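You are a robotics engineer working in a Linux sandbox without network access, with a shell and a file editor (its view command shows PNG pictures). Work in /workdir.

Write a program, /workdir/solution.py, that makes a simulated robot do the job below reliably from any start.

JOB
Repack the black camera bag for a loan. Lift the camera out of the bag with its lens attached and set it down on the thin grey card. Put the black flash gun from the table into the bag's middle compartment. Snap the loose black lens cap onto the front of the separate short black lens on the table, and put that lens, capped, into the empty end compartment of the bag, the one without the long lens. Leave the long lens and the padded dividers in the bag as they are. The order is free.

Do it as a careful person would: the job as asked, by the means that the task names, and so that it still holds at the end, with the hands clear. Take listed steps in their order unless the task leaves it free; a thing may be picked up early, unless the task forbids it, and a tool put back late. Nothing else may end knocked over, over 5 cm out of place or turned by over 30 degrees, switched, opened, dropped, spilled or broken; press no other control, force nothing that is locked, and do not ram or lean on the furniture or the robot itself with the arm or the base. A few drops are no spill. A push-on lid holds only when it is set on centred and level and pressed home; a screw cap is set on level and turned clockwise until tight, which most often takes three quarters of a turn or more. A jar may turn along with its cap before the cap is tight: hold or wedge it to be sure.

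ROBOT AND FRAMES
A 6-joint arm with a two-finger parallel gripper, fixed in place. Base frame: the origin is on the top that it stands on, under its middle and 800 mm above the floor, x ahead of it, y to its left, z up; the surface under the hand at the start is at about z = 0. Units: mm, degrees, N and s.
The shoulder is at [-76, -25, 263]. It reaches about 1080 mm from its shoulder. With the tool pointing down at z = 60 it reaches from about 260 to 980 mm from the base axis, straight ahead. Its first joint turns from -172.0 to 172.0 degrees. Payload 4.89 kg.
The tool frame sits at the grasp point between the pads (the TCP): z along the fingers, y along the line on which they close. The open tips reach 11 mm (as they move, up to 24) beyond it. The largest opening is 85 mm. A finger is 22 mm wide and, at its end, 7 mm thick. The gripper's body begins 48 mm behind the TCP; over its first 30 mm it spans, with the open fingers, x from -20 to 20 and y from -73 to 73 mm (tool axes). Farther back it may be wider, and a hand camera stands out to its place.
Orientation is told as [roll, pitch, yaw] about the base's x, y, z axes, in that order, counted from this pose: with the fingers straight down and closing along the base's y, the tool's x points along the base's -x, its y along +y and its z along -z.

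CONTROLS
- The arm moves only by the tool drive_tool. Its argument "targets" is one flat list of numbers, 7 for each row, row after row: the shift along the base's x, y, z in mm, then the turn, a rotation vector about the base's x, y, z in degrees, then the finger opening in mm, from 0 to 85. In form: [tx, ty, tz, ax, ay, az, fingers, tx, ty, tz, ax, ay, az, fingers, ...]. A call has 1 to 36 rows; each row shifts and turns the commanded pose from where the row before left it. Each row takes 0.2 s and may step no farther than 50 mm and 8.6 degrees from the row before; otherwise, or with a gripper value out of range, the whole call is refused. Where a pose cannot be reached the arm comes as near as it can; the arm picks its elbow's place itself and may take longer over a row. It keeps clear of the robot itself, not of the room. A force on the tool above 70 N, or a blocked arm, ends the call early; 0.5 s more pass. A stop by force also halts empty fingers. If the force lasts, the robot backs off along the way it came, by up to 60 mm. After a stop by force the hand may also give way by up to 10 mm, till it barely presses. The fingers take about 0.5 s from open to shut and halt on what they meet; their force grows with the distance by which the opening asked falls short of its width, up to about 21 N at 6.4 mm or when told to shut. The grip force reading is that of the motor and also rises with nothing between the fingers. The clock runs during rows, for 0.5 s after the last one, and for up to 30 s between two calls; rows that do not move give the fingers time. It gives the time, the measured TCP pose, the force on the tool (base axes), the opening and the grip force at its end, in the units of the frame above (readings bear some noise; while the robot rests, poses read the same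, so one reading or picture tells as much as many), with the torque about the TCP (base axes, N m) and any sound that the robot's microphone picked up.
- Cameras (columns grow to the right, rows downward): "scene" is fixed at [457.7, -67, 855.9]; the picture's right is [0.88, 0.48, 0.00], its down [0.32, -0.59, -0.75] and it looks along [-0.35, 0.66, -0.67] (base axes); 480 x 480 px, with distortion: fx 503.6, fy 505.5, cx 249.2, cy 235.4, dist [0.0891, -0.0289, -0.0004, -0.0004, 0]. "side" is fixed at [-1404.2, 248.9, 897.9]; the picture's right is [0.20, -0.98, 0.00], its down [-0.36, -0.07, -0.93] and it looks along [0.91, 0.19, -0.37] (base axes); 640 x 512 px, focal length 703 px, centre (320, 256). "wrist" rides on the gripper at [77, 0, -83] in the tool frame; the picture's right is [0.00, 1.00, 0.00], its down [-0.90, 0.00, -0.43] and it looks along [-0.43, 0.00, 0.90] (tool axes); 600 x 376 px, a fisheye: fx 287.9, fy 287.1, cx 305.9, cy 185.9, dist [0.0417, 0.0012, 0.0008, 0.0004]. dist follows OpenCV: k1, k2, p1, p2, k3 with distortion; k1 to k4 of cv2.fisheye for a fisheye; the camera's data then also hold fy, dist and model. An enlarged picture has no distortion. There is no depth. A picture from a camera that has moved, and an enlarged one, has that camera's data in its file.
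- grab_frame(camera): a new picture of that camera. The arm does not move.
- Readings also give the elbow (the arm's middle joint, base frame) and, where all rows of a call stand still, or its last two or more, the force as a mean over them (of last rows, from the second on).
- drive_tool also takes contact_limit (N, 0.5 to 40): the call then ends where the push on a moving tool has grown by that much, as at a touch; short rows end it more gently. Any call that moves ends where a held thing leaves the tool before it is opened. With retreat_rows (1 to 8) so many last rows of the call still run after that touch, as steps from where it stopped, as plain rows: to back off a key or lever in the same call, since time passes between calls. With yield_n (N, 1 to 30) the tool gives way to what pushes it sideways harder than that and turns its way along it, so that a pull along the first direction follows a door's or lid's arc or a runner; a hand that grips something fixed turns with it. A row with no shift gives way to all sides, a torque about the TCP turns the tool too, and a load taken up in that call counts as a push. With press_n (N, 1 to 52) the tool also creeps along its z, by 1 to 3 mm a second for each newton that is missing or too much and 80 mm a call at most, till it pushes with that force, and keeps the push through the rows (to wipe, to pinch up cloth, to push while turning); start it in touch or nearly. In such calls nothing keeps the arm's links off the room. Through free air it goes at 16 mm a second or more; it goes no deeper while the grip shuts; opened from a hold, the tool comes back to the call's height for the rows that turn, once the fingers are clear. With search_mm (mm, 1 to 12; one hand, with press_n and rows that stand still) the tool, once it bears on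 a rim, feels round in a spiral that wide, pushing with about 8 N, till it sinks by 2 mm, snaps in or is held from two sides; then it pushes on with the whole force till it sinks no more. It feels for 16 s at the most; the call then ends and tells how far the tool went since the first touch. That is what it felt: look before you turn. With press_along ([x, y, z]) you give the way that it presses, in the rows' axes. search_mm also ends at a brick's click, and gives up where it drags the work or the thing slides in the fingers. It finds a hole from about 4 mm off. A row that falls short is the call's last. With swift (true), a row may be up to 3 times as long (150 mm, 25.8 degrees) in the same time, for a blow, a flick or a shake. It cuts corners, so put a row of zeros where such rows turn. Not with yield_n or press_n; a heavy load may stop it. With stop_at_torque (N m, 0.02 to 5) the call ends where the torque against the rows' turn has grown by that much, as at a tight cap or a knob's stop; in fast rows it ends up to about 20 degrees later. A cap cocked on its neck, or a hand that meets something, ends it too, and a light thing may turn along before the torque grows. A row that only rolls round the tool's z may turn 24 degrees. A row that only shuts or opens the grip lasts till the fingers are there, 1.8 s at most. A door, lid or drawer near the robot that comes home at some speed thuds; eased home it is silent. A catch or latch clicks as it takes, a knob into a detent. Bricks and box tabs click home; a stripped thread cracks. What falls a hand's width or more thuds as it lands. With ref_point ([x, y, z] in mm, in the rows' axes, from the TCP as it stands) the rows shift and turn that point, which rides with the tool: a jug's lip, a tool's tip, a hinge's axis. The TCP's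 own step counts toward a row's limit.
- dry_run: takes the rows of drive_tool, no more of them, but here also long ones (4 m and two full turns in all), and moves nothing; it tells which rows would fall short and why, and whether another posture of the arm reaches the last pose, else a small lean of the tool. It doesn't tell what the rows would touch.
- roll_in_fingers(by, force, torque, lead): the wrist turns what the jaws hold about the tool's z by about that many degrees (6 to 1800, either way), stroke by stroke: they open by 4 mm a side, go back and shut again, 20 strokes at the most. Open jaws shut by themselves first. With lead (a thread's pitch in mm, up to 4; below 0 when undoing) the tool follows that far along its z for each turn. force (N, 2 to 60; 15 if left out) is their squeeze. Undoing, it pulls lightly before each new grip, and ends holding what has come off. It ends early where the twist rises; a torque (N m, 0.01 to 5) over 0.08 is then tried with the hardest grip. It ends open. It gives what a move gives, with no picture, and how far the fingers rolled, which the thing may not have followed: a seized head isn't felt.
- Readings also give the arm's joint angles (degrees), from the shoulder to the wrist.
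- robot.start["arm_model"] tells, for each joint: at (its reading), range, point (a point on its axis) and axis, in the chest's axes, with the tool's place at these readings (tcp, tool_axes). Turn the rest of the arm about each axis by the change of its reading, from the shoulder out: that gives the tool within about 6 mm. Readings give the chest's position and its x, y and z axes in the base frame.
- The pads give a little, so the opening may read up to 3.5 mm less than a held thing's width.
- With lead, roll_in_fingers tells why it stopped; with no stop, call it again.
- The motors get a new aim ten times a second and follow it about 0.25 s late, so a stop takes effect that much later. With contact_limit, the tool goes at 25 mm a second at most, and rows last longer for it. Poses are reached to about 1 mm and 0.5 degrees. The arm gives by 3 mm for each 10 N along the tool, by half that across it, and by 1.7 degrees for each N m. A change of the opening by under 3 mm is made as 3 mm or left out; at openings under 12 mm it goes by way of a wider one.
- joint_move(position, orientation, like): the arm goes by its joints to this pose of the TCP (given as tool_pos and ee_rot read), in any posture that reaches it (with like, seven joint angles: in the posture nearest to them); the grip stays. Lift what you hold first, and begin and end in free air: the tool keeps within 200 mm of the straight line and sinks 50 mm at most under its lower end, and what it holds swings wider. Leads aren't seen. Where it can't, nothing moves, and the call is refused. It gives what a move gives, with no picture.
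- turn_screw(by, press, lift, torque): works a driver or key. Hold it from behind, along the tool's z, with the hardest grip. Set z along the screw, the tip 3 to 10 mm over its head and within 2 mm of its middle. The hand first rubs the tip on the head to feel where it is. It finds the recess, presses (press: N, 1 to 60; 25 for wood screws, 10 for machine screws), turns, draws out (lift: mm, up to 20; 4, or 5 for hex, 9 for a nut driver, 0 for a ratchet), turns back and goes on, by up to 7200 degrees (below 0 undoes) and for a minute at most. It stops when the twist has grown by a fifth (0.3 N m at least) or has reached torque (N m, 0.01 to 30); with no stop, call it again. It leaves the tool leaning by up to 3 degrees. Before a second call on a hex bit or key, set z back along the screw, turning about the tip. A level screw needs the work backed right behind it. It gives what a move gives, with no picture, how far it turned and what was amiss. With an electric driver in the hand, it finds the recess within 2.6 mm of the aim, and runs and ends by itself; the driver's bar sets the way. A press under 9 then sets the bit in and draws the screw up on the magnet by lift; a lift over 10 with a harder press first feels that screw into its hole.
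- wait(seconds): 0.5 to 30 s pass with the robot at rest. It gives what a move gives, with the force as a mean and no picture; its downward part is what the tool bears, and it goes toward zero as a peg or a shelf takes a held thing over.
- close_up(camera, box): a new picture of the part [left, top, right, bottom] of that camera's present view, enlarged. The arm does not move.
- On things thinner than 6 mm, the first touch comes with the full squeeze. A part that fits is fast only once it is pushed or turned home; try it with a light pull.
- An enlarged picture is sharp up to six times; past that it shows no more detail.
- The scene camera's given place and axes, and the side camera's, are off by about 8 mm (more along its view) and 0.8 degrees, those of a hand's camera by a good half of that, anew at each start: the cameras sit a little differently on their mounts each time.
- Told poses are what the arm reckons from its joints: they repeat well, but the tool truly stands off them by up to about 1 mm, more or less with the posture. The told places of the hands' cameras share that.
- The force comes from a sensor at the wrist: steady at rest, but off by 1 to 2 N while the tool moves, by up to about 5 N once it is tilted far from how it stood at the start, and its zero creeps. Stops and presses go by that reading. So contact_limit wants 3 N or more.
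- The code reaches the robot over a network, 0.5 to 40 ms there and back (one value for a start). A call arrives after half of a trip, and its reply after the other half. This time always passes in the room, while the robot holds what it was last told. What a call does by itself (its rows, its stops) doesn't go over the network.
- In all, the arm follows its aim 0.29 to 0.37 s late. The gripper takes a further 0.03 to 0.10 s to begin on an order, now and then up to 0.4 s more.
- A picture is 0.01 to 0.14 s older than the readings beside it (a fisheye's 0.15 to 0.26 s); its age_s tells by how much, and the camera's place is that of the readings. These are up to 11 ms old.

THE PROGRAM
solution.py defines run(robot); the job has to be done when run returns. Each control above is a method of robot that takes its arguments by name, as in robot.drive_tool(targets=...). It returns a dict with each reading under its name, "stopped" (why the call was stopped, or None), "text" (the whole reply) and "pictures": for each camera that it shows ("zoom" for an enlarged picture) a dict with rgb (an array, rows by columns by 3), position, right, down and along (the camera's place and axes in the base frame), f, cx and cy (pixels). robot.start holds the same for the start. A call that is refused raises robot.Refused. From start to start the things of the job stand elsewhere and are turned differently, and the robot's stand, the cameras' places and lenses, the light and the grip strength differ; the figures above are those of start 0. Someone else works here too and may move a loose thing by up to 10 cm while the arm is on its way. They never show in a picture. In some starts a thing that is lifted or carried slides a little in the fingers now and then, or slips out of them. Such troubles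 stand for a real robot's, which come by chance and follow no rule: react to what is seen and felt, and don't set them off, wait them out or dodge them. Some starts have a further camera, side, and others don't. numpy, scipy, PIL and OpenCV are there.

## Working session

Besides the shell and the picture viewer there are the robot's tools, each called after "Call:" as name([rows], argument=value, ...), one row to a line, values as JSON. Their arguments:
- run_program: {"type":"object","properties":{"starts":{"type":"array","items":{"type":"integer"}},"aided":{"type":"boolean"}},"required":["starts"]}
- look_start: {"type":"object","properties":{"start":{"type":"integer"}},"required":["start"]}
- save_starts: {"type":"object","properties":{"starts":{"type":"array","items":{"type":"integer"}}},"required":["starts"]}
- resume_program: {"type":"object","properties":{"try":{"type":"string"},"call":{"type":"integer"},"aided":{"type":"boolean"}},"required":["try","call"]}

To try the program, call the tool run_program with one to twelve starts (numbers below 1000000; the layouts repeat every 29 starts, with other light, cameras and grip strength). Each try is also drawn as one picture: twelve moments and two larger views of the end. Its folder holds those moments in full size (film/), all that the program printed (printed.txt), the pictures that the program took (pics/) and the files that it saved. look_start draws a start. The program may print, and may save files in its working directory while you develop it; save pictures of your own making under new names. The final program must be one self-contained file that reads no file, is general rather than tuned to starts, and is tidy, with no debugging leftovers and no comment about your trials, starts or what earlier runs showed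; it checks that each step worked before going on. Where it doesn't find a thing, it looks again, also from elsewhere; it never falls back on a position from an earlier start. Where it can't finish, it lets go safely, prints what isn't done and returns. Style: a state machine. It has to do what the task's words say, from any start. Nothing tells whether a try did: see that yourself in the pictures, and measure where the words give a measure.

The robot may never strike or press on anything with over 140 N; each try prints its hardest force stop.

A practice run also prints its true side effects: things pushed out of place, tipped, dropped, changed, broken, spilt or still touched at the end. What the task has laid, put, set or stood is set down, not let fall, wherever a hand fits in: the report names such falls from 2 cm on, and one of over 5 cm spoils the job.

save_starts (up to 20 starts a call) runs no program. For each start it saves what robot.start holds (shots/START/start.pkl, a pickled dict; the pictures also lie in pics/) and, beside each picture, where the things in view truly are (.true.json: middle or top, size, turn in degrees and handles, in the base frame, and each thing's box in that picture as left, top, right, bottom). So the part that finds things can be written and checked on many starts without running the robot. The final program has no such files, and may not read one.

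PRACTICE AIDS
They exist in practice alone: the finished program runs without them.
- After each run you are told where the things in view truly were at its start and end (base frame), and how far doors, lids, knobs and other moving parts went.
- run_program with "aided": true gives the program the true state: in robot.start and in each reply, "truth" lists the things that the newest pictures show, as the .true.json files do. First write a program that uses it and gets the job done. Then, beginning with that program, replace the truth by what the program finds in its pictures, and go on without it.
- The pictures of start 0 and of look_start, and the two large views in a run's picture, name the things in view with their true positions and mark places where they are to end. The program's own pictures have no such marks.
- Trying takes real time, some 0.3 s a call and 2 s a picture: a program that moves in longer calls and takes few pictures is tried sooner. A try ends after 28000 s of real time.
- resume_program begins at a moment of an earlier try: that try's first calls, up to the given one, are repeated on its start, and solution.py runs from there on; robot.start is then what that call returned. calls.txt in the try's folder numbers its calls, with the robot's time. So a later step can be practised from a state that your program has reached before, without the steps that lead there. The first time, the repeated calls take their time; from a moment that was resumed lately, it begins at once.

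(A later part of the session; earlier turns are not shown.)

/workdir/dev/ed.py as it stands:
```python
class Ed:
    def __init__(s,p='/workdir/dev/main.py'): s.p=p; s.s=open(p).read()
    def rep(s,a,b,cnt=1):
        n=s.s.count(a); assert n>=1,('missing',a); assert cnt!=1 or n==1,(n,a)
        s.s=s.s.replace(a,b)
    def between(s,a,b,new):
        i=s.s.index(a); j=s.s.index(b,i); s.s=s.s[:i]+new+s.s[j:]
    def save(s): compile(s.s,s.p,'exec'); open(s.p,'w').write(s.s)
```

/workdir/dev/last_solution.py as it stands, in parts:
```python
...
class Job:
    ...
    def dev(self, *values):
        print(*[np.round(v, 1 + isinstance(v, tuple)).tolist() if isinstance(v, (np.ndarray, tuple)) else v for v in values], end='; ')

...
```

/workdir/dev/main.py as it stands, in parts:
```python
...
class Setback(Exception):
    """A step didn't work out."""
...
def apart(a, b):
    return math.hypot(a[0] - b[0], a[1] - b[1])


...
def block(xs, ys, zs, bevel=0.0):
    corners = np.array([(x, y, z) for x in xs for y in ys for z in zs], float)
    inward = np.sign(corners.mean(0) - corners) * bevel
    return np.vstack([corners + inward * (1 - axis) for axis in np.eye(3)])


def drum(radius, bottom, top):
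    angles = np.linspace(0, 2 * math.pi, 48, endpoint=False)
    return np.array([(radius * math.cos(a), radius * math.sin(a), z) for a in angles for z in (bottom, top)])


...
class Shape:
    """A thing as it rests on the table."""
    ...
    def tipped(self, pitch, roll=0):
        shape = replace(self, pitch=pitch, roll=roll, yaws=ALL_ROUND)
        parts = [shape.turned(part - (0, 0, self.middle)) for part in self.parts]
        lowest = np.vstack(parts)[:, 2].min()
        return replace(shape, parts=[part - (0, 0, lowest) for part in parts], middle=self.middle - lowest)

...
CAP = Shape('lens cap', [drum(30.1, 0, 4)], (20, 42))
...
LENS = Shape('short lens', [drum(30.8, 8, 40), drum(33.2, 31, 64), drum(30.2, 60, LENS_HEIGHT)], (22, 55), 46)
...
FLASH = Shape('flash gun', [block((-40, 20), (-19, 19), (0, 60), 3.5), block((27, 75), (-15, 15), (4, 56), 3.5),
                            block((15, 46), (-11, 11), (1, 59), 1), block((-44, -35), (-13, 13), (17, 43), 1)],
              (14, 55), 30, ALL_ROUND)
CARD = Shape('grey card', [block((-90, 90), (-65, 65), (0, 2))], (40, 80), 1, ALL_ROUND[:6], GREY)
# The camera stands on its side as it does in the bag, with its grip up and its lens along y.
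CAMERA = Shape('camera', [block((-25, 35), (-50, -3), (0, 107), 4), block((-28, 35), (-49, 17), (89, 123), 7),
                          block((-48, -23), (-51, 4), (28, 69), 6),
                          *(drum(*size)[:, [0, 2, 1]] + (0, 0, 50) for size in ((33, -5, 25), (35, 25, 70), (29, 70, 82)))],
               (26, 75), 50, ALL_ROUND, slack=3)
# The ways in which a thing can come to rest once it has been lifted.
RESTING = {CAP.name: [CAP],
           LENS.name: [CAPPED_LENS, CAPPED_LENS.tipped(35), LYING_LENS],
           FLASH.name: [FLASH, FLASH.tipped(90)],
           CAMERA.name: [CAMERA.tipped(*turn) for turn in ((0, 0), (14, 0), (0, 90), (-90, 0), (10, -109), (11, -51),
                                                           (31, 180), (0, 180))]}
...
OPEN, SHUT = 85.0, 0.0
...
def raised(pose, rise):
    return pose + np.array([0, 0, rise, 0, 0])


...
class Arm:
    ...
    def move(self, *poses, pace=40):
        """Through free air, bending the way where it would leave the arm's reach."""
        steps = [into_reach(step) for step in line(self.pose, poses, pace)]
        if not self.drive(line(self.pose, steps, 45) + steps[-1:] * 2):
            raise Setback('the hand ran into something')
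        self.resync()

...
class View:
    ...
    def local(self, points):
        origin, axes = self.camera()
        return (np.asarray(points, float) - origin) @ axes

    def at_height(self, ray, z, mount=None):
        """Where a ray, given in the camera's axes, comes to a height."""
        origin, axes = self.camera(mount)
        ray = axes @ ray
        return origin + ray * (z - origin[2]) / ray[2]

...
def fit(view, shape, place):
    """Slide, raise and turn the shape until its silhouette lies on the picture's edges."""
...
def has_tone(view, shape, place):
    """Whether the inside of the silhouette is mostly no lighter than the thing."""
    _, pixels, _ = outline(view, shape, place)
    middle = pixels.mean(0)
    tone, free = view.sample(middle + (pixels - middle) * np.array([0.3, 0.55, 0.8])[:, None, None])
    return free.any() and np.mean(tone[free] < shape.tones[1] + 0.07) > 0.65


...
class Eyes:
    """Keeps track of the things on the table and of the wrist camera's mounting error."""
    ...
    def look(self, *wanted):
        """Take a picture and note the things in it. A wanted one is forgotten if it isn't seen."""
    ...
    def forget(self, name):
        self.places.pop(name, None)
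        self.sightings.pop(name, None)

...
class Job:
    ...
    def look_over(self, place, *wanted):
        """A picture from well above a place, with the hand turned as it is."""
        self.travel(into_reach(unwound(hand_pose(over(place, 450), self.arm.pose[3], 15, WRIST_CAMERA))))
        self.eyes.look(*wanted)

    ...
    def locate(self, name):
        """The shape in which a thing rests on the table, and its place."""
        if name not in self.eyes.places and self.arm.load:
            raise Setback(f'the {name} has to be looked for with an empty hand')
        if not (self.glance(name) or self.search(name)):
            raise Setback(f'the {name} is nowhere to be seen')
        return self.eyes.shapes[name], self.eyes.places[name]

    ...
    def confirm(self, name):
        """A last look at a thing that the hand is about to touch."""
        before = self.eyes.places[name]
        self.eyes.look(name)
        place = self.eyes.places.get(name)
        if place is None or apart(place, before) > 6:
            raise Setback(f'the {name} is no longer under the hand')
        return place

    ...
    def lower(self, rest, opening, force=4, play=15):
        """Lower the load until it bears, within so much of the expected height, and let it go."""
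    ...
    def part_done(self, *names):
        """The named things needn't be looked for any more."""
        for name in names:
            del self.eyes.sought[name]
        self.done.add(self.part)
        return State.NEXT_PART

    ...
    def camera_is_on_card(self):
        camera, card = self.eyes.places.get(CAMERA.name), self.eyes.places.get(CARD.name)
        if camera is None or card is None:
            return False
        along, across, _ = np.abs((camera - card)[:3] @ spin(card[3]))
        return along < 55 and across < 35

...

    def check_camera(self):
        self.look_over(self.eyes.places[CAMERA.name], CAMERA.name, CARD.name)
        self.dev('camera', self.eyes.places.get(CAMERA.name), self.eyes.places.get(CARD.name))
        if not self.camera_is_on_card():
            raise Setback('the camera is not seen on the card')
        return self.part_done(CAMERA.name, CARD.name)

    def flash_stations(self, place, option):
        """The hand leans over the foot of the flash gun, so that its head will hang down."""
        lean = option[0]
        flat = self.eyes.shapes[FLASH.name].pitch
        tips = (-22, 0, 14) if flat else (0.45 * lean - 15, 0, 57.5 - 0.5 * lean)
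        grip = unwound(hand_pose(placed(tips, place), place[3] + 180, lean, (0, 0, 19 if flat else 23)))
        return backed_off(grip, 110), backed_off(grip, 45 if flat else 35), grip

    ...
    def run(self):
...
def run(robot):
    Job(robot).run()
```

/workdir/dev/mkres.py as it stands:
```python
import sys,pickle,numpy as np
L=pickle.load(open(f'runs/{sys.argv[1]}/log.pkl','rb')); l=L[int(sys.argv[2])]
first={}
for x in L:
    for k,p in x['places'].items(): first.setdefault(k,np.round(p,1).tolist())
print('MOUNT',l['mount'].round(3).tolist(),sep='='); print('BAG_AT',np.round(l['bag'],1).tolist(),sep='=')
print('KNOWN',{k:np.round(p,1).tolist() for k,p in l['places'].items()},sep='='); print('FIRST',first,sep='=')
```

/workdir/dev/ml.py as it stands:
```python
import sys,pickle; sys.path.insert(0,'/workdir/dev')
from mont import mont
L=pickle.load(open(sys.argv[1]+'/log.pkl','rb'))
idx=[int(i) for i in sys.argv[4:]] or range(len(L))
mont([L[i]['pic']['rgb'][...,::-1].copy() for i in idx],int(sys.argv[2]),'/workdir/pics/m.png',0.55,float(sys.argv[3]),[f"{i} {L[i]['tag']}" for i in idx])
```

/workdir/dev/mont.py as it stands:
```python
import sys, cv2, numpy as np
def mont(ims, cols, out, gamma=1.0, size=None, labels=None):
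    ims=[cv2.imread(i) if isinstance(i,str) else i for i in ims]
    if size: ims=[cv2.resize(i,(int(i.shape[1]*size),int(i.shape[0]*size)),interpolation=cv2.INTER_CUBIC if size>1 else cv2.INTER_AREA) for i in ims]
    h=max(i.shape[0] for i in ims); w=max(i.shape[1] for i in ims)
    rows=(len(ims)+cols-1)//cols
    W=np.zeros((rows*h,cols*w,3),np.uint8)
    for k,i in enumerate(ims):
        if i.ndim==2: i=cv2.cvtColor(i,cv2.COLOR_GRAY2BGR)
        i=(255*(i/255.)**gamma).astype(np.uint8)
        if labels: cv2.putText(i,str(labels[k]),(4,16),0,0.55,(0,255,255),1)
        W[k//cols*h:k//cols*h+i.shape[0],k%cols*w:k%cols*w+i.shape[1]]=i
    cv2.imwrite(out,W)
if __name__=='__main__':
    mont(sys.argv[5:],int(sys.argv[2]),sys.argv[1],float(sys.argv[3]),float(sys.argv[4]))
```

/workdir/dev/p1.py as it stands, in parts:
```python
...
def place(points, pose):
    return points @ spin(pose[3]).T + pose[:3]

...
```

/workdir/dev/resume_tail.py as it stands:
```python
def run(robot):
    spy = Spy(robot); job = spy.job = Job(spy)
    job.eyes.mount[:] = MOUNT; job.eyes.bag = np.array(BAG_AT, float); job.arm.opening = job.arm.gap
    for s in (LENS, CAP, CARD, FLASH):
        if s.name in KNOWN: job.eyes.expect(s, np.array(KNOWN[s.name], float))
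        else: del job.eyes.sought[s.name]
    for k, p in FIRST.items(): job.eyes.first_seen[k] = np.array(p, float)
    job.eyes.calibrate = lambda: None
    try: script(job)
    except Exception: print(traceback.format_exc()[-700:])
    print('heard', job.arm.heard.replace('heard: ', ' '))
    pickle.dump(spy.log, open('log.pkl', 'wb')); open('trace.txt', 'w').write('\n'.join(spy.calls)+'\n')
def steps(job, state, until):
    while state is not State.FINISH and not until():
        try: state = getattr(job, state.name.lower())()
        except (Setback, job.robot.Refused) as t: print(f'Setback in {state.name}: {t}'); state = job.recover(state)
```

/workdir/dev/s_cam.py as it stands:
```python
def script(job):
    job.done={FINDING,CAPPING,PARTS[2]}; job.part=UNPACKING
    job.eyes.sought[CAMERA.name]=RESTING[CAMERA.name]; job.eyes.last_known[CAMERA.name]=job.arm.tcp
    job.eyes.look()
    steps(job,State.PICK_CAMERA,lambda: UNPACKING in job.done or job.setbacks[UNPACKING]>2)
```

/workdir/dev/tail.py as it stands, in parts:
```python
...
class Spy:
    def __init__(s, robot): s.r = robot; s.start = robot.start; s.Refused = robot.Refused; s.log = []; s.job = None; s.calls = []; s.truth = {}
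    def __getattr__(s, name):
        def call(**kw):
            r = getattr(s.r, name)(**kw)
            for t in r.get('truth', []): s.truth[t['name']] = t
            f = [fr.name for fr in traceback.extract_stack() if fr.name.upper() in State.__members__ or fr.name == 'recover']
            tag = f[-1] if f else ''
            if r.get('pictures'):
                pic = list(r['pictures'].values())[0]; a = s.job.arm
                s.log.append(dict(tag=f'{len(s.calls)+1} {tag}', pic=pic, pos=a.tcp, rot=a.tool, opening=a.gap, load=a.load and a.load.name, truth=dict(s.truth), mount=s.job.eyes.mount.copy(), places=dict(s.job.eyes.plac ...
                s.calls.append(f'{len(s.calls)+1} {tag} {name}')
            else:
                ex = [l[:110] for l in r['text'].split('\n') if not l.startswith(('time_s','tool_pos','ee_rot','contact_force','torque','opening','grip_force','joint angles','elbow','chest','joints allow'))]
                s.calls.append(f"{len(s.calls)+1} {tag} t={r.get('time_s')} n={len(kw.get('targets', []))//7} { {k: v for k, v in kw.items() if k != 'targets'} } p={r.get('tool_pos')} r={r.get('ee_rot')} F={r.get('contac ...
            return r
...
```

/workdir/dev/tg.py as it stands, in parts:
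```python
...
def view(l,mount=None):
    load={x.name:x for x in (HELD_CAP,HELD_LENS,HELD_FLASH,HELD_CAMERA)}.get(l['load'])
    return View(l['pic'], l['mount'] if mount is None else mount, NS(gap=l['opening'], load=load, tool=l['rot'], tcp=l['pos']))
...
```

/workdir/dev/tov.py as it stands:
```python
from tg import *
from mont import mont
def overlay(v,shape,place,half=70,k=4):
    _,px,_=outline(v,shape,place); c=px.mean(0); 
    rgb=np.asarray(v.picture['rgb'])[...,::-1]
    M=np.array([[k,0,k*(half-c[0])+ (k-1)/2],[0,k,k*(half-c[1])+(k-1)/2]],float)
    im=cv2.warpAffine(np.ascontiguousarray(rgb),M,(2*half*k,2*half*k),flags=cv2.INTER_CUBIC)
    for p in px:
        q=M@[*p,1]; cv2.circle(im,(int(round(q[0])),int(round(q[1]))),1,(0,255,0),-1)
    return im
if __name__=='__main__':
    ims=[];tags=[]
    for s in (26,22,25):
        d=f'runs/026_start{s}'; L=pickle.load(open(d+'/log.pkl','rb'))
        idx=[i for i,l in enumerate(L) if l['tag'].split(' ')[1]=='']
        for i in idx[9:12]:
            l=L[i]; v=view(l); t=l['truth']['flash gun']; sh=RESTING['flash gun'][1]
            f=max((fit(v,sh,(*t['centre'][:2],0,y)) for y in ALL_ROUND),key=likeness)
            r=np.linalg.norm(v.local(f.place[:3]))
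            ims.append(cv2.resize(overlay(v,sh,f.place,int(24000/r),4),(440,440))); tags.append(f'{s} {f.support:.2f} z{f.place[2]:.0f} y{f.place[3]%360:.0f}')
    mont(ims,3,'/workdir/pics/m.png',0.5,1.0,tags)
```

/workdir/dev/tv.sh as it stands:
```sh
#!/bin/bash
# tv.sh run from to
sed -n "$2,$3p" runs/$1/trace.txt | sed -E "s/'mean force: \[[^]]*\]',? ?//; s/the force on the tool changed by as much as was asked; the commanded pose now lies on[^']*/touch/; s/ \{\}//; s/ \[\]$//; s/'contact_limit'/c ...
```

View /workdir/pics/m.png

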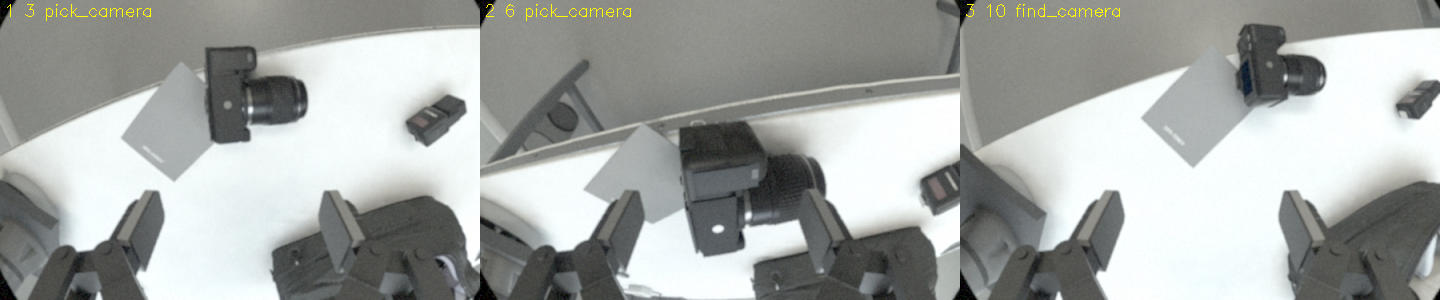

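```bash
cd /workdir && python3 - <<'E'
s=open('dev/tail.py').read()
s=s.replace("s.calls = []; s.truth = {}","s.calls = []; s.truth = {}; s.replies = []")
s=s.replace("            for t in r.get('truth', [])","            s.replies.append((name, dict(r)))\n            for t in r.get('truth', [])")
s=s.replace("places=dict(s.job.eyes.places), bag=s.job.bag))","places=dict(s.job.eyes.places), bag=s.job.bag, shapes={k: (v.pitch, v.roll) for k, v in s.job.eyes.shapes.items()}))")
s=s.replace("pickle.dump(spy.log, open('log.pkl', 'wb'))","pickle.dump(spy.log, open('log.pkl', 'wb')); pickle.dump((dict(robot.start), spy.replies), open('replies.pkl', 'wb'))")
open('dev/tail.py','w').write(s)
for f in ('dev/dropper.py','dev/resume_tail.py'):
    s=open(f).read()
    s=s.replace("pickle.dump(spy.log, open('log.pkl', 'wb'))","pickle.dump(spy.log, open('log.pkl', 'wb')); pickle.dump((dict(robot.start), spy.replies), open('replies.pkl', 'wb'))")
    open(f,'w').write(s)
E
cat > dev/replay.py <<'E'
"""replay.py RUN FROM TO: runs dev/main.py on the logged replies and tells what the eyes made of each picture."""
import sys,pickle; sys.path.insert(0,'/workdir/dev')
from main import *
import main
class Fake:
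    class Refused(Exception): pass
    def __init__(s,d): s.start,s.replies=pickle.load(open(f'/workdir/runs/{d}/replies.pkl','rb')); s.n=0; s.stop=1e9
    def __getattr__(s,name):
        def call(**kw):
            if s.n>=min(len(s.replies),s.stop): raise SystemExit
            k,r=s.replies[s.n]; s.n+=1
            if k!=name: print('DIVERGED at',s.n,k,name); raise SystemExit
            return r
        return call
def show(f): return f and f'{f.shape.name}{(f.shape.pitch,f.shape.roll)} {f.place.round(1).tolist()} {f.visible:.2f}*{f.support:.2f}'
def setup(d,a,b):
    robot=Fake(d); robot.stop=b; job=Job(robot); Job.dev=lambda *x: None
    fo,no,de=Eyes.follow,Eyes.note,main.detect
    def follow(self,view,name,*r):
        if robot.n>=a and name in self.places: print(robot.n,'follow',show(fit(view,self.shapes[name],self.places[name])))
        return fo(self,view,name,*r)
    def note(self,view,found):
        no(self,view,found)
        if robot.n>=a: print(robot.n,'   note',show(found),self.places[found.shape.name].round(1).tolist())
    Eyes.follow,Eyes.note=follow,note
    return robot,job
if __name__=='__main__':
    robot,job=setup(sys.argv[1],int(sys.argv[2]),int(sys.argv[3])); job.run()
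E
cat > dev/tx.py <<'E'
from tg import *
L=pickle.load(open('runs/030_start26/log.pkl','rb'))
class R:
    def grab_frame(s,camera): return {'pictures':{'wrist':s.l['pic']}}
r=R(); arm=NS(); eyes=Eyes(r,arm); eyes.mount[:]=L[0]['mount']; eyes.calibrate=lambda:None; eyes.bag=L[0]['bag']
eyes.sought={'camera':RESTING['camera']}
for l in L[:3]:
    r.l=l; arm.__dict__.update(gap=l['opening'],load=None,tool=l['rot'],tcp=l['pos']); eyes.look('camera'); s=eyes.shapes['camera']; print(s.pitch,s.roll,eyes.places.get('camera'))
E
PYTHONPATH=$PYTHONPATH:dev python3 dev/tx.py
```

```text
10 -109 [378.90905816 534.42013077   0.         300.59615877]
10 -109 [379.59564997 535.81227359   0.         301.94797207]
10 -109 [374.94701248 541.75415116   0.         301.77666124]
```

```bash
cd /workdir && cat > dev/tcm.py <<'E'
from tg import *
from tov import overlay
from mont import mont
V=[]
def add(d,idx,k):
    L=pickle.load(open(f'runs/{d}/log.pkl','rb'))
    if callable(idx): idx=idx(L)
    for i in idx:
        l=L[i]; v=view(l); t=l['truth']['reflex camera']; sh=RESTING['camera'][k]
        f=max((fit(v,sh,(*(np.array(t['centre'][:2])+o),0,y)) for y in range(0,360,15) for o in ((0,0),(12,12),(-12,12),(12,-12),(-12,-12))),key=likeness)
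        print(d,i,k,f.place.round(),round(f.visible,2),round(f.support,2)); V.append((v,k,f.place*[1,1,0,1]))
add('029_start24',[34,35,36,40],3); add('029_start26',[22,23],4); add('029_start26',[24,26],7); add('029_start28',[26,27],4); add('029_start28',[28,30],7); add('030_start26',[1,2],4)
add('027_start0',[18,20],0); add('027_start19',[18,20],0)
for s in (11,15): add(f'028_start{s}',lambda L:[i for i,l in enumerate(L) if 'check_camera' in l['tag']],0)
pickle.dump(V,open('dev/camviews.pkl','wb'))
E
PYTHONPATH=$PYTHONPATH:dev python3 dev/tcm.py
cat > dev/tcm2.py <<'E'
from tg import *
from tov import overlay
from mont import mont
V=pickle.load(open('dev/camviews.pkl','rb'))
T=[(s.pitch,s.roll) for s in RESTING['camera']]
names='bx0 bx1 by0 by1 bev gx0 gx1 gy0 gy1 gz0 gbev px0 py0 py1 pz0 pz1 pbev r0 r1 r2 y1 y2 y3 p4 r4 p7 r7 p3'.split()
p=np.array([-25,35,-50,-3,4,-28,35,-49,17,89,7,-48,-51,4,28,69,6,33,35,29,25,70,82,10,-109,0,180,-90.])
def model(p):
    q=NS(**dict(zip(names,p)))
    c=replace(CAMERA,parts=[block((q.bx0,q.bx1),(q.by0,q.by1),(0,107),q.bev),block((q.gx0,q.gx1),(q.gy0,q.gy1),(q.gz0,123),q.gbev),block((q.px0,-23),(q.py0,q.py1),(q.pz0,q.pz1),q.pbev),
      *(drum(*s)[:,[0,2,1]]+(0,0,50) for s in ((q.r0,-5,q.y1),(q.r1,q.y1,q.y2),(q.r2,q.y2,q.y3)))])
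    return {0:c.tipped(0,0),3:c.tipped(q.p3,0),4:c.tipped(q.p4,q.r4),7:c.tipped(q.p7,q.r7)}
def fits(p,slack=1.5):
    M={k:replace(m,slack=slack) for k,m in model(p).items()}; return [fit(v,M[k],pl) for v,k,pl in V]
S=lambda p: np.mean([f.support-abs(f.place[2])/60 for f in fits(p)])
best=S(p); print(round(best,3))
for it in range(2):
    for k in range(len(p)):
        for st in (2,-2):
            while True:
                q=p.copy(); q[k]+=st
                if min(q[[4,10,16]])<0: break
                s=S(q)
                if s>best+0.003: best,p=s,q
                else: break
    print(dict(zip(names,p.astype(int).tolist())),round(best,3),flush=True)
F=fits(p,3); print(np.round([f.support for f in F],2), np.round([f.place[2] for f in F]))
ims=[cv2.resize(overlay(v,f.shape,f.place,min(187,int(30000/np.linalg.norm(v.local(f.place[:3]+(0,0,50))))),3),(270,270)) for f,(v,_,_) in zip(F,V)]
mont(ims,5,'/workdir/pics/m.png',0.5,1.0,[f'{f.support:.2f}' for f in F])
E
time PYTHONPATH=$PYTHONPATH:dev python3 dev/tcm2.py
```

```text
029_start24 34 3 [598. 471.  -0. 178.] 0.93 0.89
029_start24 35 3 [598. 471.   0. 177.] 0.87 0.88
029_start24 36 3 [449. 575.   1.  88.] 0.76 0.56
029_start24 40 3 [476. 593.  18. 313.] 0.8 0.73
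029_start26 22 4 [380. 535.  -6. 301.] 0.99 0.87
029_start26 23 4 [379. 535.  -3. 301.] 0.93 0.82
029_start26 24 7 [286. 417.  -1. 317.] 0.95 0.74
029_start26 26 7 [286. 417.  -2. 318.] 0.91 0.83
029_start28 26 4 [550. 559.  -5. 244.] 1.0 0.87
029_start28 27 4 [549. 559.  -3. 245.] 0.9 0.95
029_start28 28 7 [366. 478.   6. 305.] 0.94 0.66
029_start28 30 7 [366. 478.   0. 304.] 0.93 0.82
030_start26 1 4 [380. 535.  -5. 302.] 0.92 0.95
030_start26 2 4 [380. 535.  -4. 302.] 0.68 0.91
027_start0 18 0 [ 55. 721.   1.   0.] 0.91 0.83
027_start0 20 0 [ 55. 720.   5.   0.] 0.84 0.86
027_start19 18 0 [ 88. 756.  -2.   8.] 0.64 0.9
027_start19 20 0 [ 91. 758.  -2.  11.] 0.67 0.77
028_start11 20 0 [550. 548.   0. 314.] 0.83 0.88
028_start15 17 0 [ -4. 629.   2. 319.] 0.98 0.75
0.583
{'bx0': -25, 'bx1': 35, 'by0': -50, 'by1': -3, 'bev': 6, 'gx0': -28, 'gx1': 35, 'gy0': -49, 'gy1': 17, 'gz0': 89, 'gbev': 7, 'px0': -50, 'py0': -55, 'py1': 4, 'pz0': 28, 'pz1': 69, 'pbev': 6, 'r0': 33, 'r1': 35, 'r2': 29, 'y1': 25, 'y2': 70, 'y3': 82, 'p4': 12, 'r4': -109, 'p7': 0, 'r7': 180, 'p3': -90} 0.662
{'bx0': -25, 'bx1': 35, 'by0': -50, 'by1': -3, 'bev': 6, 'gx0': -28, 'gx1': 35, 'gy0': -49, 'gy1': 17, 'gz0': 89, 'gbev': 7, 'px0': -50, 'py0': -55, 'py1': 2, 'pz0': 26, 'pz1': 69, 'pbev': 6, 'r0': 33, 'r1': 35, 'r2': 29, 'y1': 25, 'y2': 70, 'y3': 82, 'p4': 12, 'r4': -109, 'p7': 0, 'r7': 180, 'p3': -90} 0.67
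[0.86 0.83 0.58 0.8  0.85 0.91 0.7  0.78 0.83 0.93 0.74 0.81 0.96 0.89
 0.83 0.82 0.86 0.7  0.84 0.77] [-4. -3.  3. 16. -6. -3. -1. -2. -5. -2.  2.  0. -7. -4. -2. -1. -4.  6.
 -2. -1.]
real	0m38.926s
user	0m39.039s
sys	0m0.076s
```

View /workdir/pics/m.png

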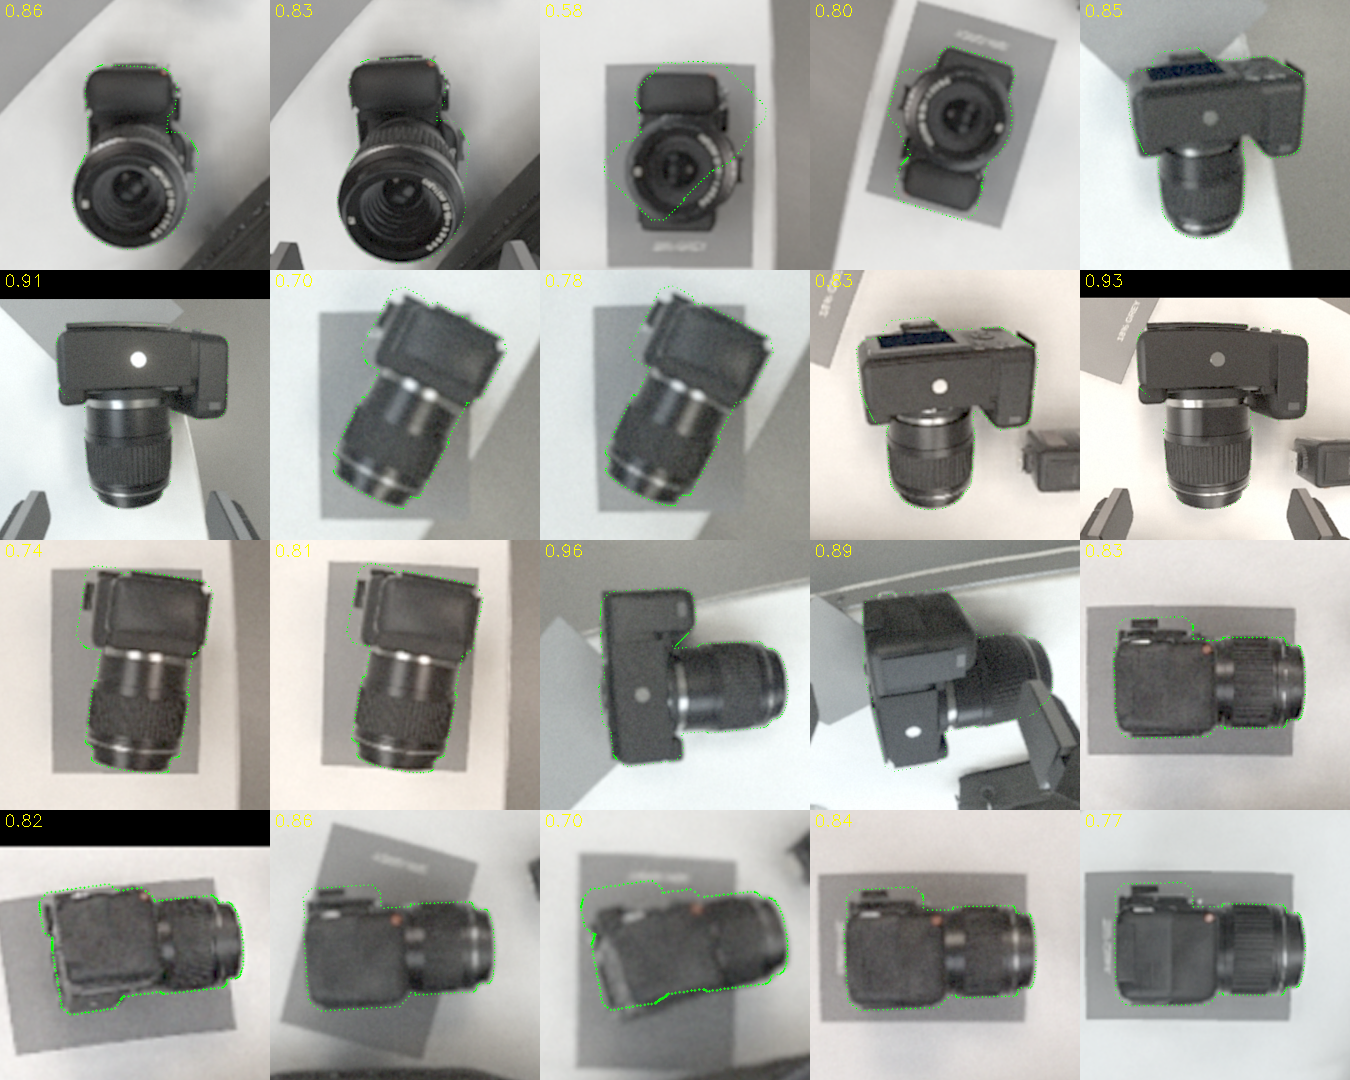

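```bash
cd /workdir && python3 - <<'E'
s=open('dev/tcm2.py').read()
s=s.replace("px0 py0 py1 pz0 pz1 pbev r0","px0 py0 py1 pz0 pz1 pbev sx sy0 sy1 sz r0").replace("7,-48,-51,4,28,69,6,33","7,-39,-50,0,30,70,6,-47,-47,-27,10,33")
s=s.replace("(q.pz0,q.pz1),q.pbev),","(q.pz0,q.pz1),q.pbev),block((q.sx,-30),(q.sy0,q.sy1),(50-q.sz,50+q.sz)),")
s=s.replace("V=pickle.load(open('dev/camviews.pkl','rb'))","V=pickle.load(open('dev/camviews.pkl','rb')); V[2]=(V[2][0],3,np.array([475.,592,0,312]))")
open('dev/tcm2.py','w').write(s)
E
time PYTHONPATH=$PYTHONPATH:dev python3 dev/tcm2.py
```

```text
0.55
{'bx0': -29, 'bx1': 33, 'by0': -50, 'by1': -1, 'bev': 4, 'gx0': -26, 'gx1': 35, 'gy0': -49, 'gy1': 17, 'gz0': 89, 'gbev': 7, 'px0': -39, 'py0': -52, 'py1': 0, 'pz0': 30, 'pz1': 72, 'pbev': 0, 'sx': -49, 'sy0': -47, 'sy1': -25, 'sz': 8, 'r0': 33, 'r1': 35, 'r2': 29, 'y1': 25, 'y2': 70, 'y3': 82, 'p4': 12, 'r4': -109, 'p7': 0, 'r7': 178, 'p3': -92} 0.694
{'bx0': -29, 'bx1': 33, 'by0': -50, 'by1': -1, 'bev': 4, 'gx0': -28, 'gx1': 35, 'gy0': -49, 'gy1': 17, 'gz0': 89, 'gbev': 7, 'px0': -39, 'py0': -52, 'py1': 0, 'pz0': 30, 'pz1': 72, 'pbev': 0, 'sx': -49, 'sy0': -45, 'sy1': -25, 'sz': 6, 'r0': 33, 'r1': 35, 'r2': 29, 'y1': 25, 'y2': 70, 'y3': 82, 'p4': 12, 'r4': -105, 'p7': 0, 'r7': 178, 'p3': -90} 0.733
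[0.87 0.85 0.94 0.77 0.86 0.9  0.88 0.91 0.86 0.92 0.84 0.92 0.99 0.94
 0.91 0.81 0.96 0.56 0.9  0.84] [-2. -1.  0. 14. -6. -4. -2. -1. -5. -1.  4. -0. -6. -3.  0.  6. -2. 23.
  0.  1.]
real	0m52.762s
user	0m52.880s
sys	0m0.083s
```

View /workdir/pics/m.png

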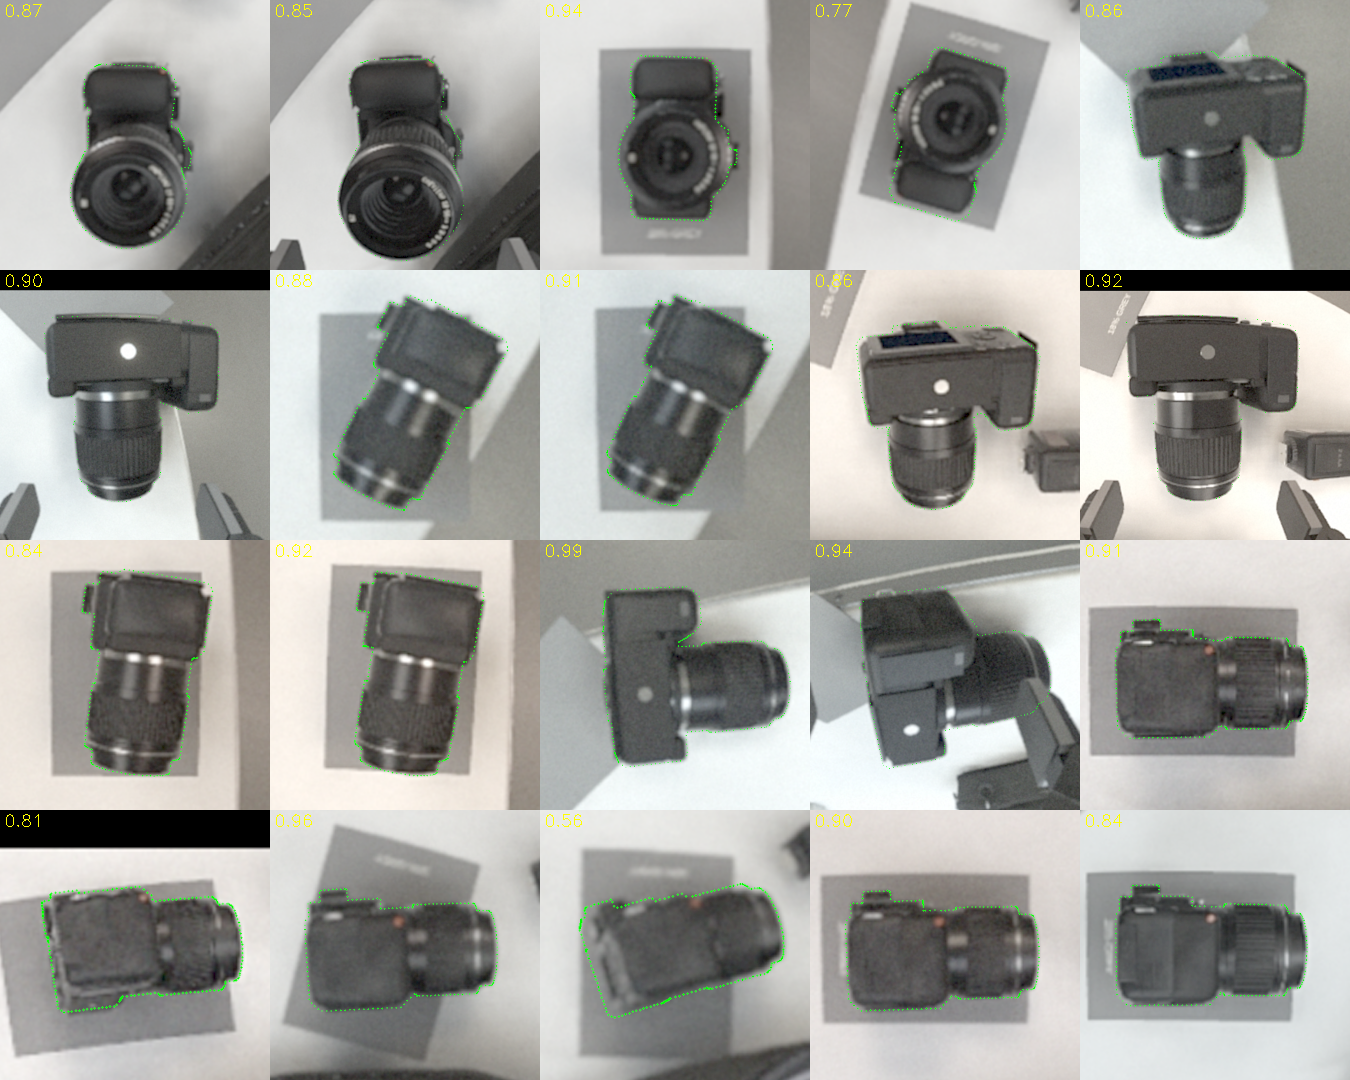

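```bash
cd /workdir && python3 - <<'E'
import sys; sys.path.insert(0,'dev')
from ed import Ed
e=Ed()
e.between("CAMERA = Shape('camera'","               (26, 75), 50",'''CAMERA = Shape('camera', [block((-28, 33), (-50, -1), (0, 107), 4), block((-28, 35), (-49, 17), (89, 123), 7),
                          block((-39, -23), (-52, 0), (30, 71), 1), block((-47, -30), (-45, -25), (44, 56)),
                          *(drum(*size)[:, [0, 2, 1]] + (0, 0, 50) for size in ((33, -5, 25), (35, 25, 70), (29, 70, 82)))],
''')
e.rep("(10, -109), (11, -51)","(10, -106), (11, -51)")
e.rep("if place is None or apart(place, before) > 6:","if place is None or apart(place, before) > 5 + 1.5 * self.eyes.shapes[name].slack:")
e.between("    def check_camera(self):","    def flash_stations(",'''    def check_camera(self):
        self.look_over(self.eyes.places[CAMERA.name], CARD.name)
        self.dev('camera', self.eyes.places.get(CAMERA.name), self.eyes.places.get(CARD.name))
        if not (self.camera_is_on_card() and has_tone(self.eyes.last, *self.locate(CAMERA.name))):
            self.eyes.forget(CAMERA.name)
            raise Setback('the camera is not seen on the card')
        return self.part_done(CAMERA.name, CARD.name)

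''')
e.save()
E
cat > dev/tx.py <<'E'
from tg import *
V=pickle.load(open('dev/camviews.pkl','rb'))
for v,k,pl in V:
    if k==4:
        f=fit(v,RESTING['camera'][k],pl); h=0.7*f.shape.top; print(f.place.round(1),round(f.support,2),v.at_height(v.local(f.place[:3]+(0,0,h)),h).round(1))
s=RESTING['camera'][4]; print(s.middle,s.top,[p[:,2].min().round(1) for p in s.parts])
E
PYTHONPATH=$PYTHONPATH:dev python3 dev/tx.py
(cat dev/main.py dev/tail.py dev/resume_tail.py dev/s_cam.py; python3 dev/mkres.py 029_start26 22) > solution.py
```

```text
[381.5 535.4  -4.8 301.9] 0.9 [380.3 534.7  68.8]
[379.6 534.6  -1.6 302. ] 0.88 [379.7 534.7  68.8]
[550.1 558.5  -3.9 244.7] 0.86 [549.1 559.   68.8]
[ 5.489e+02  5.582e+02 -4.000e-01  2.454e+02] 0.92 [548.9 558.2  68.8]
[380.4 534.5  -3.2 302.1] 0.98 [380.  535.2  68.8]
[379.8 535.3  -1.  301.9] 0.95 [378.6 537.   68.8]
46.618394107434156 98.33261434893052 [np.float64(6.6), np.float64(0.5), np.float64(4.4), np.float64(4.8), np.float64(9.8), np.float64(0.0), np.float64(3.8)]
```

Call:
resume_program(try="029_start26", call=87, aided=true)

```text
start 26: the program ran to its end; ended at 235 s after 41 calls; force stops 0; side effects: camera on the floor; camera battery on the floor; kit lens on the floor; kit lens was dropped, not set down; camera was dropped, not set down; picture: runs/031_start26/film.png
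truly, at the start (base frame, mm): reflex camera middle [793.0, 416.0, 74.0], turned 176.0 degrees; grey card middle [310.0, 431.0, 1.0], turned -15.0 degrees; flash gun middle [685.0, 682.0, 30.0], turned -101.0 degrees; fixed telephoto lens middle [466.0, 156.0, 42.0], turned 57.0 degrees
truly, at the end (base frame, mm): reflex camera middle [-185.0, 394.0, -758.0], turned -16.0 degrees; grey card middle [310.0, 431.0, 1.0], turned -15.0 degrees; flash gun middle [685.0, 682.0, 30.0], turned -101.0 degrees; flash lock wheel middle [668.0, 644.0, 30.0], turned to 0.0 degrees (shut 0.0, open 120.0); flash battery door middle [679.0, 671.0, 61.0], turned to -0.0 degrees (shut 0.0, open 120.0); flash head middle [706.0, 731.0, 30.0], turned to 0.0 degrees (shut 0.0, open 90.0); zip pull middle [624.0, 324.0, 60.0], turned 146.0 degrees
truly, parts that move: erase button slides from 0 (shut) to 2 (open) mm: -0 at the start, -0 to -0 on the way, -0 at the end; down arrow key slides from 0 (shut) to 2 (open) mm: -0 at the start, -0 to -0 on the way, -0 at the end; battery door turns from 0 (shut) to 110 (open) degrees: -0 at the start, -0 to -0 on the way, -0 at the end; battery door latch slides from 0 (shut) to 4 (open) mm: 0 at the start, 0 to 0 on the way, -0 at the end; zoom ring turns from 0 (shut) to 70 (open) degrees: 2 at the start, 0.3 to 2 on the way, 0.4 at the end; card door turns from 0 (shut) to 120 (open) degrees: 0 at the start, 0 to 0 on the way, 0 at the end; flash battery door turns from 0 (shut) to 120 (open) degrees: -0 at the start, -0 to -0 on the way, -0 at the end; flash lock wheel turns from 0 (shut) to 120 (open) degrees: 0 at the start, 0 to 0 on the way, 0 at the end
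Setback in PICK_CAMERA: the camera slid in the fingers
Setback in PICK_CAMERA: the camera slid in the fingers
Setback in PICK_CAMERA: the camera slid in the fingers
heard  click click thud
```

```bash
cd /workdir && bash dev/tv.sh 031_start26 5 41 170; python3 dev/ml.py runs/031_start26 3 0.7 
```

```text
5 pick_camera t=174.2 n=7 p=[320.9, 600.6, 121.4] r=[0.3, -16.0, -58.3] F=[-0.4, 0.3, 0.8] w=84.7
6 pick_camera grab_frame
7 pick_camera t=178.3 n=15 {cl: 5} p=[331.4, 585.1, 49.5] r=[-0.2, -15.7, -57.7] F=[-0.8, 0.5, 0.8] w=84.7
8 pick_camera t=179.6 n=2 p=[330.7, 586.5, 50.2] r=[-0.3, -16.0, -57.7] F=[-2.7, 3.4, 3.4] w=68.8 ['heard: click']
9 pick_camera t=181.2 n=5 p=[331.0, 585.7, 77.1] r=[-0.5, -15.1, -57.7] F=[-0.7, 0.3, -6.5] w=64.8
10 recover t=182.5 n=8 {cl: 5} p=[331.0, 585.9, 73.3] r=[-0.2, -15.9, -57.9] F=[-0.3, 1.6, -2.6] w=64.8 ['stopped in row 4: touch']
11 recover t=183.6 n=2 p=[331.2, 586.0, 74.9] r=[0.5, -16.2, -58.1] F=[-0.3, 0.6, 0.3] w=74.7 ['heard: click']
12 recover t=185.3 n=5 p=[331.5, 585.6, 120.2] r=[0.5, -16.2, -58.0] F=[-0.3, 0.4, 0.2] w=74.7
13 recover t=186.3 n=2 p=[331.6, 585.6, 120.1] r=[-0.3, -16.4, -57.8] F=[-0.5, 0.4, 0.6] w=85.1
14 find_camera t=189.0 n=10 p=[335.5, 385.0, 299.4] r=[-0.1, 14.9, -60.2] F=[0.2, 0.5, -1.0] w=85.1
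15 find_camera grab_frame
16 pick_camera t=194.6 n=7 p=[379.4, 545.2, 270.5] r=[0.2, -0.1, -52.5] F=[-0.5, 0.4, 0.2] w=85.1
17 pick_camera grab_frame
18 pick_camera t=195.8 n=2 p=[379.4, 545.1, 270.5] r=[0.2, 0.0, -52.5] F=[-0.5, 0.4, 0.1] w=85.1
19 pick_camera t=197.9 n=7 p=[315.2, 606.9, 120.8] r=[-0.3, -16.0, -53.1] F=[-0.5, 0.8, 1.0] w=85.1
20 pick_camera grab_frame
21 pick_camera t=202.0 n=15 {cl: 5} p=[326.0, 592.1, 49.4] r=[0.2, -15.9, -53.6] F=[-0.6, 0.4, 0.6] w=85.1
22 pick_camera t=204.0 n=2 p=[324.7, 592.3, 50.6] r=[-0.2, -16.0, -53.5] F=[-3.3, 2.6, 3.7] w=68.8
23 pick_camera t=205.6 n=5 p=[325.9, 591.6, 77.2] r=[0.2, -15.3, -53.8] F=[-0.4, 0.8, -6.8] w=64.8
24 recover t=207.0 n=8 {cl: 5} p=[326.2, 592.5, 71.6] r=[-0.7, -15.9, -53.5] F=[-0.2, 1.7, -2.2] w=64.8 ['stopped in row 4: touch']
25 recover t=208.1 n=2 p=[325.9, 592.4, 71.6] r=[0.5, -16.1, -53.8] F=[0.2, 0.5, 0.2] w=74.7
26 recover t=209.8 n=5 p=[325.8, 592.2, 119.1] r=[0.5, -16.1, -53.8] F=[-0.4, 0.7, 0.2] w=74.7
27 recover t=210.9 n=2 p=[325.7, 592.2, 119.0] r=[0.1, -16.5, -54.0] F=[-0.2, 0.8, 0.1] w=84.7
28 find_camera t=213.6 n=10 p=[335.9, 385.8, 299.0] r=[0.0, 14.9, -60.4] F=[0.1, 0.6, -1.0] w=84.7
29 find_camera grab_frame
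30 pick_camera t=219.1 n=7 p=[373.6, 557.7, 270.7] r=[0.0, -0.2, -46.9] F=[0.0, 0.0, 0.1] w=84.7
31 pick_camera grab_frame
32 pick_camera t=220.3 n=2 p=[373.7, 557.7, 270.8] r=[0.0, -0.1, -46.9] F=[0.0, 0.1, 0.2] w=84.7
33 pick_camera t=222.4 n=7 p=[306.0, 618.6, 120.4] r=[0.0, -15.8, -49.4] F=[-0.3, 0.6, 0.4] w=84.7
34 pick_camera grab_frame
35 pick_camera t=226.6 n=15 {cl: 5} p=[319.8, 603.3, 49.1] r=[-0.1, -15.8, -50.4] F=[-0.4, 0.5, 0.7] w=84.7
36 pick_camera t=228.5 n=2 p=[319.4, 603.8, 49.6] r=[-0.3, -16.2, -50.3] F=[-0.7, 2.1, 3.1] w=68.1
37 pick_camera t=230.2 n=5 p=[319.7, 603.6, 77.6] r=[-0.4, -15.5, -50.4] F=[-0.8, 0.9, -6.6] w=64.8
38 recover t=231.3 n=8 {cl: 5} p=[319.8, 603.7, 77.1] r=[-0.4, -15.8, -50.5] F=[0.2, 1.5, -2.7] w=64.8 ['stopped in row 3: touch']
39 recover t=232.4 n=2 p=[319.6, 603.6, 77.1] r=[0.5, -16.4, -50.8] F=[-0.5, 0.6, 0.7] w=74.7 ['heard: thud']
40 recover t=234.1 n=5 p=[318.7, 603.2, 119.3] r=[0.5, -16.4, -50.7] F=[0.0, 0.3, 0.2] w=74.7
41 recover t=235.1 n=2 p=[318.7, 603.3, 119.2] r=[0.5, -16.4, -50.7] F=[-0.3, 0.5, 0.4] w=84.7
```

View /workdir/pics/m.png

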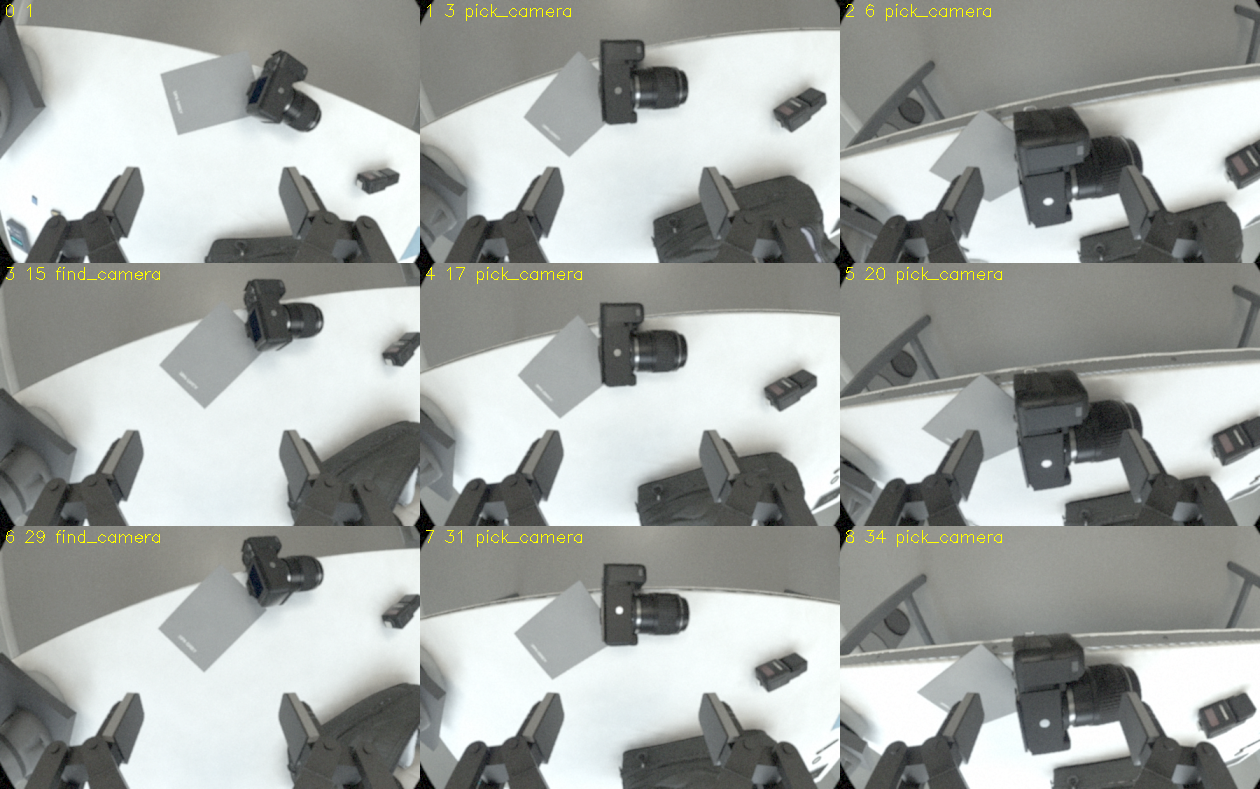

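```bash
cd /workdir && python3 - <<'E'
import sys; sys.path.insert(0,'dev')
from ed import Ed
e=Ed()
e.between("# A load in the hand:","# ---------------------------------------------------------------- the arm",'''# A load in the hand: the range of its width, the push that sets it down, and the room it takes in the tool frame.
Load = namedtuple('Load', 'name widths push points')
CAP_HANG = 20
HELD_CAP = Load(CAP.name, (57, 63), 4, block((-22, 0, 22), (-22, 0, 22), (15, CAP_HANG)))
HELD_LENS = Load(LENS.name, (58, 70), 5, block((-33, 0, 33), (-25, 0, 25), (-25, 62)))
HELD_FLASH = Load(FLASH.name, (34, 42), 4, block((-60, 0, 60), (-19, 19), (0, 45, 100)))
HELD_FLAT_FLASH = HELD_FLASH._replace(widths=(55, 64))
HELD_CAMERA = Load(CAMERA.name, (59, 71), 6, block((-48, 0, 46), (-40, 30, 105), (-5, 122)))
HELD_FALLEN_CAMERA = Load(CAMERA.name, (58, 74), 10, block((-110, 0, 110), (-90, 0, 90), (0, 120)))


''')
e.rep('''        width = self.arm.gap
        self.arm.move(raised(grip, 30), pace=10)
        if abs(self.arm.gap - width) > 3:
            raise Setback(f'the {load.name} slid in the fingers')
''','''        self.arm.move(raised(grip, 30), pace=10)
''')
e.rep("def lower(self, rest, opening, force=4, play=15):","def lower(self, rest, opening, play=15):")
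e.rep("raised(rest, -15), force=force, pace=3)","raised(rest, -15), force=self.arm.load.push, pace=3)")
e.rep("self.lower(rest, OPEN, 6, play)","self.lower(rest, OPEN, play)")
e.rep("if pose[2] < self.arm.pose[2]), force=5)","if pose[2] < self.arm.pose[2]), force=self.arm.load.push)")
e.save()
E
(cat dev/main.py dev/tail.py dev/resume_tail.py dev/s_cam.py; python3 dev/mkres.py 029_start26 22) > solution.py
```

```text
(no output)
```

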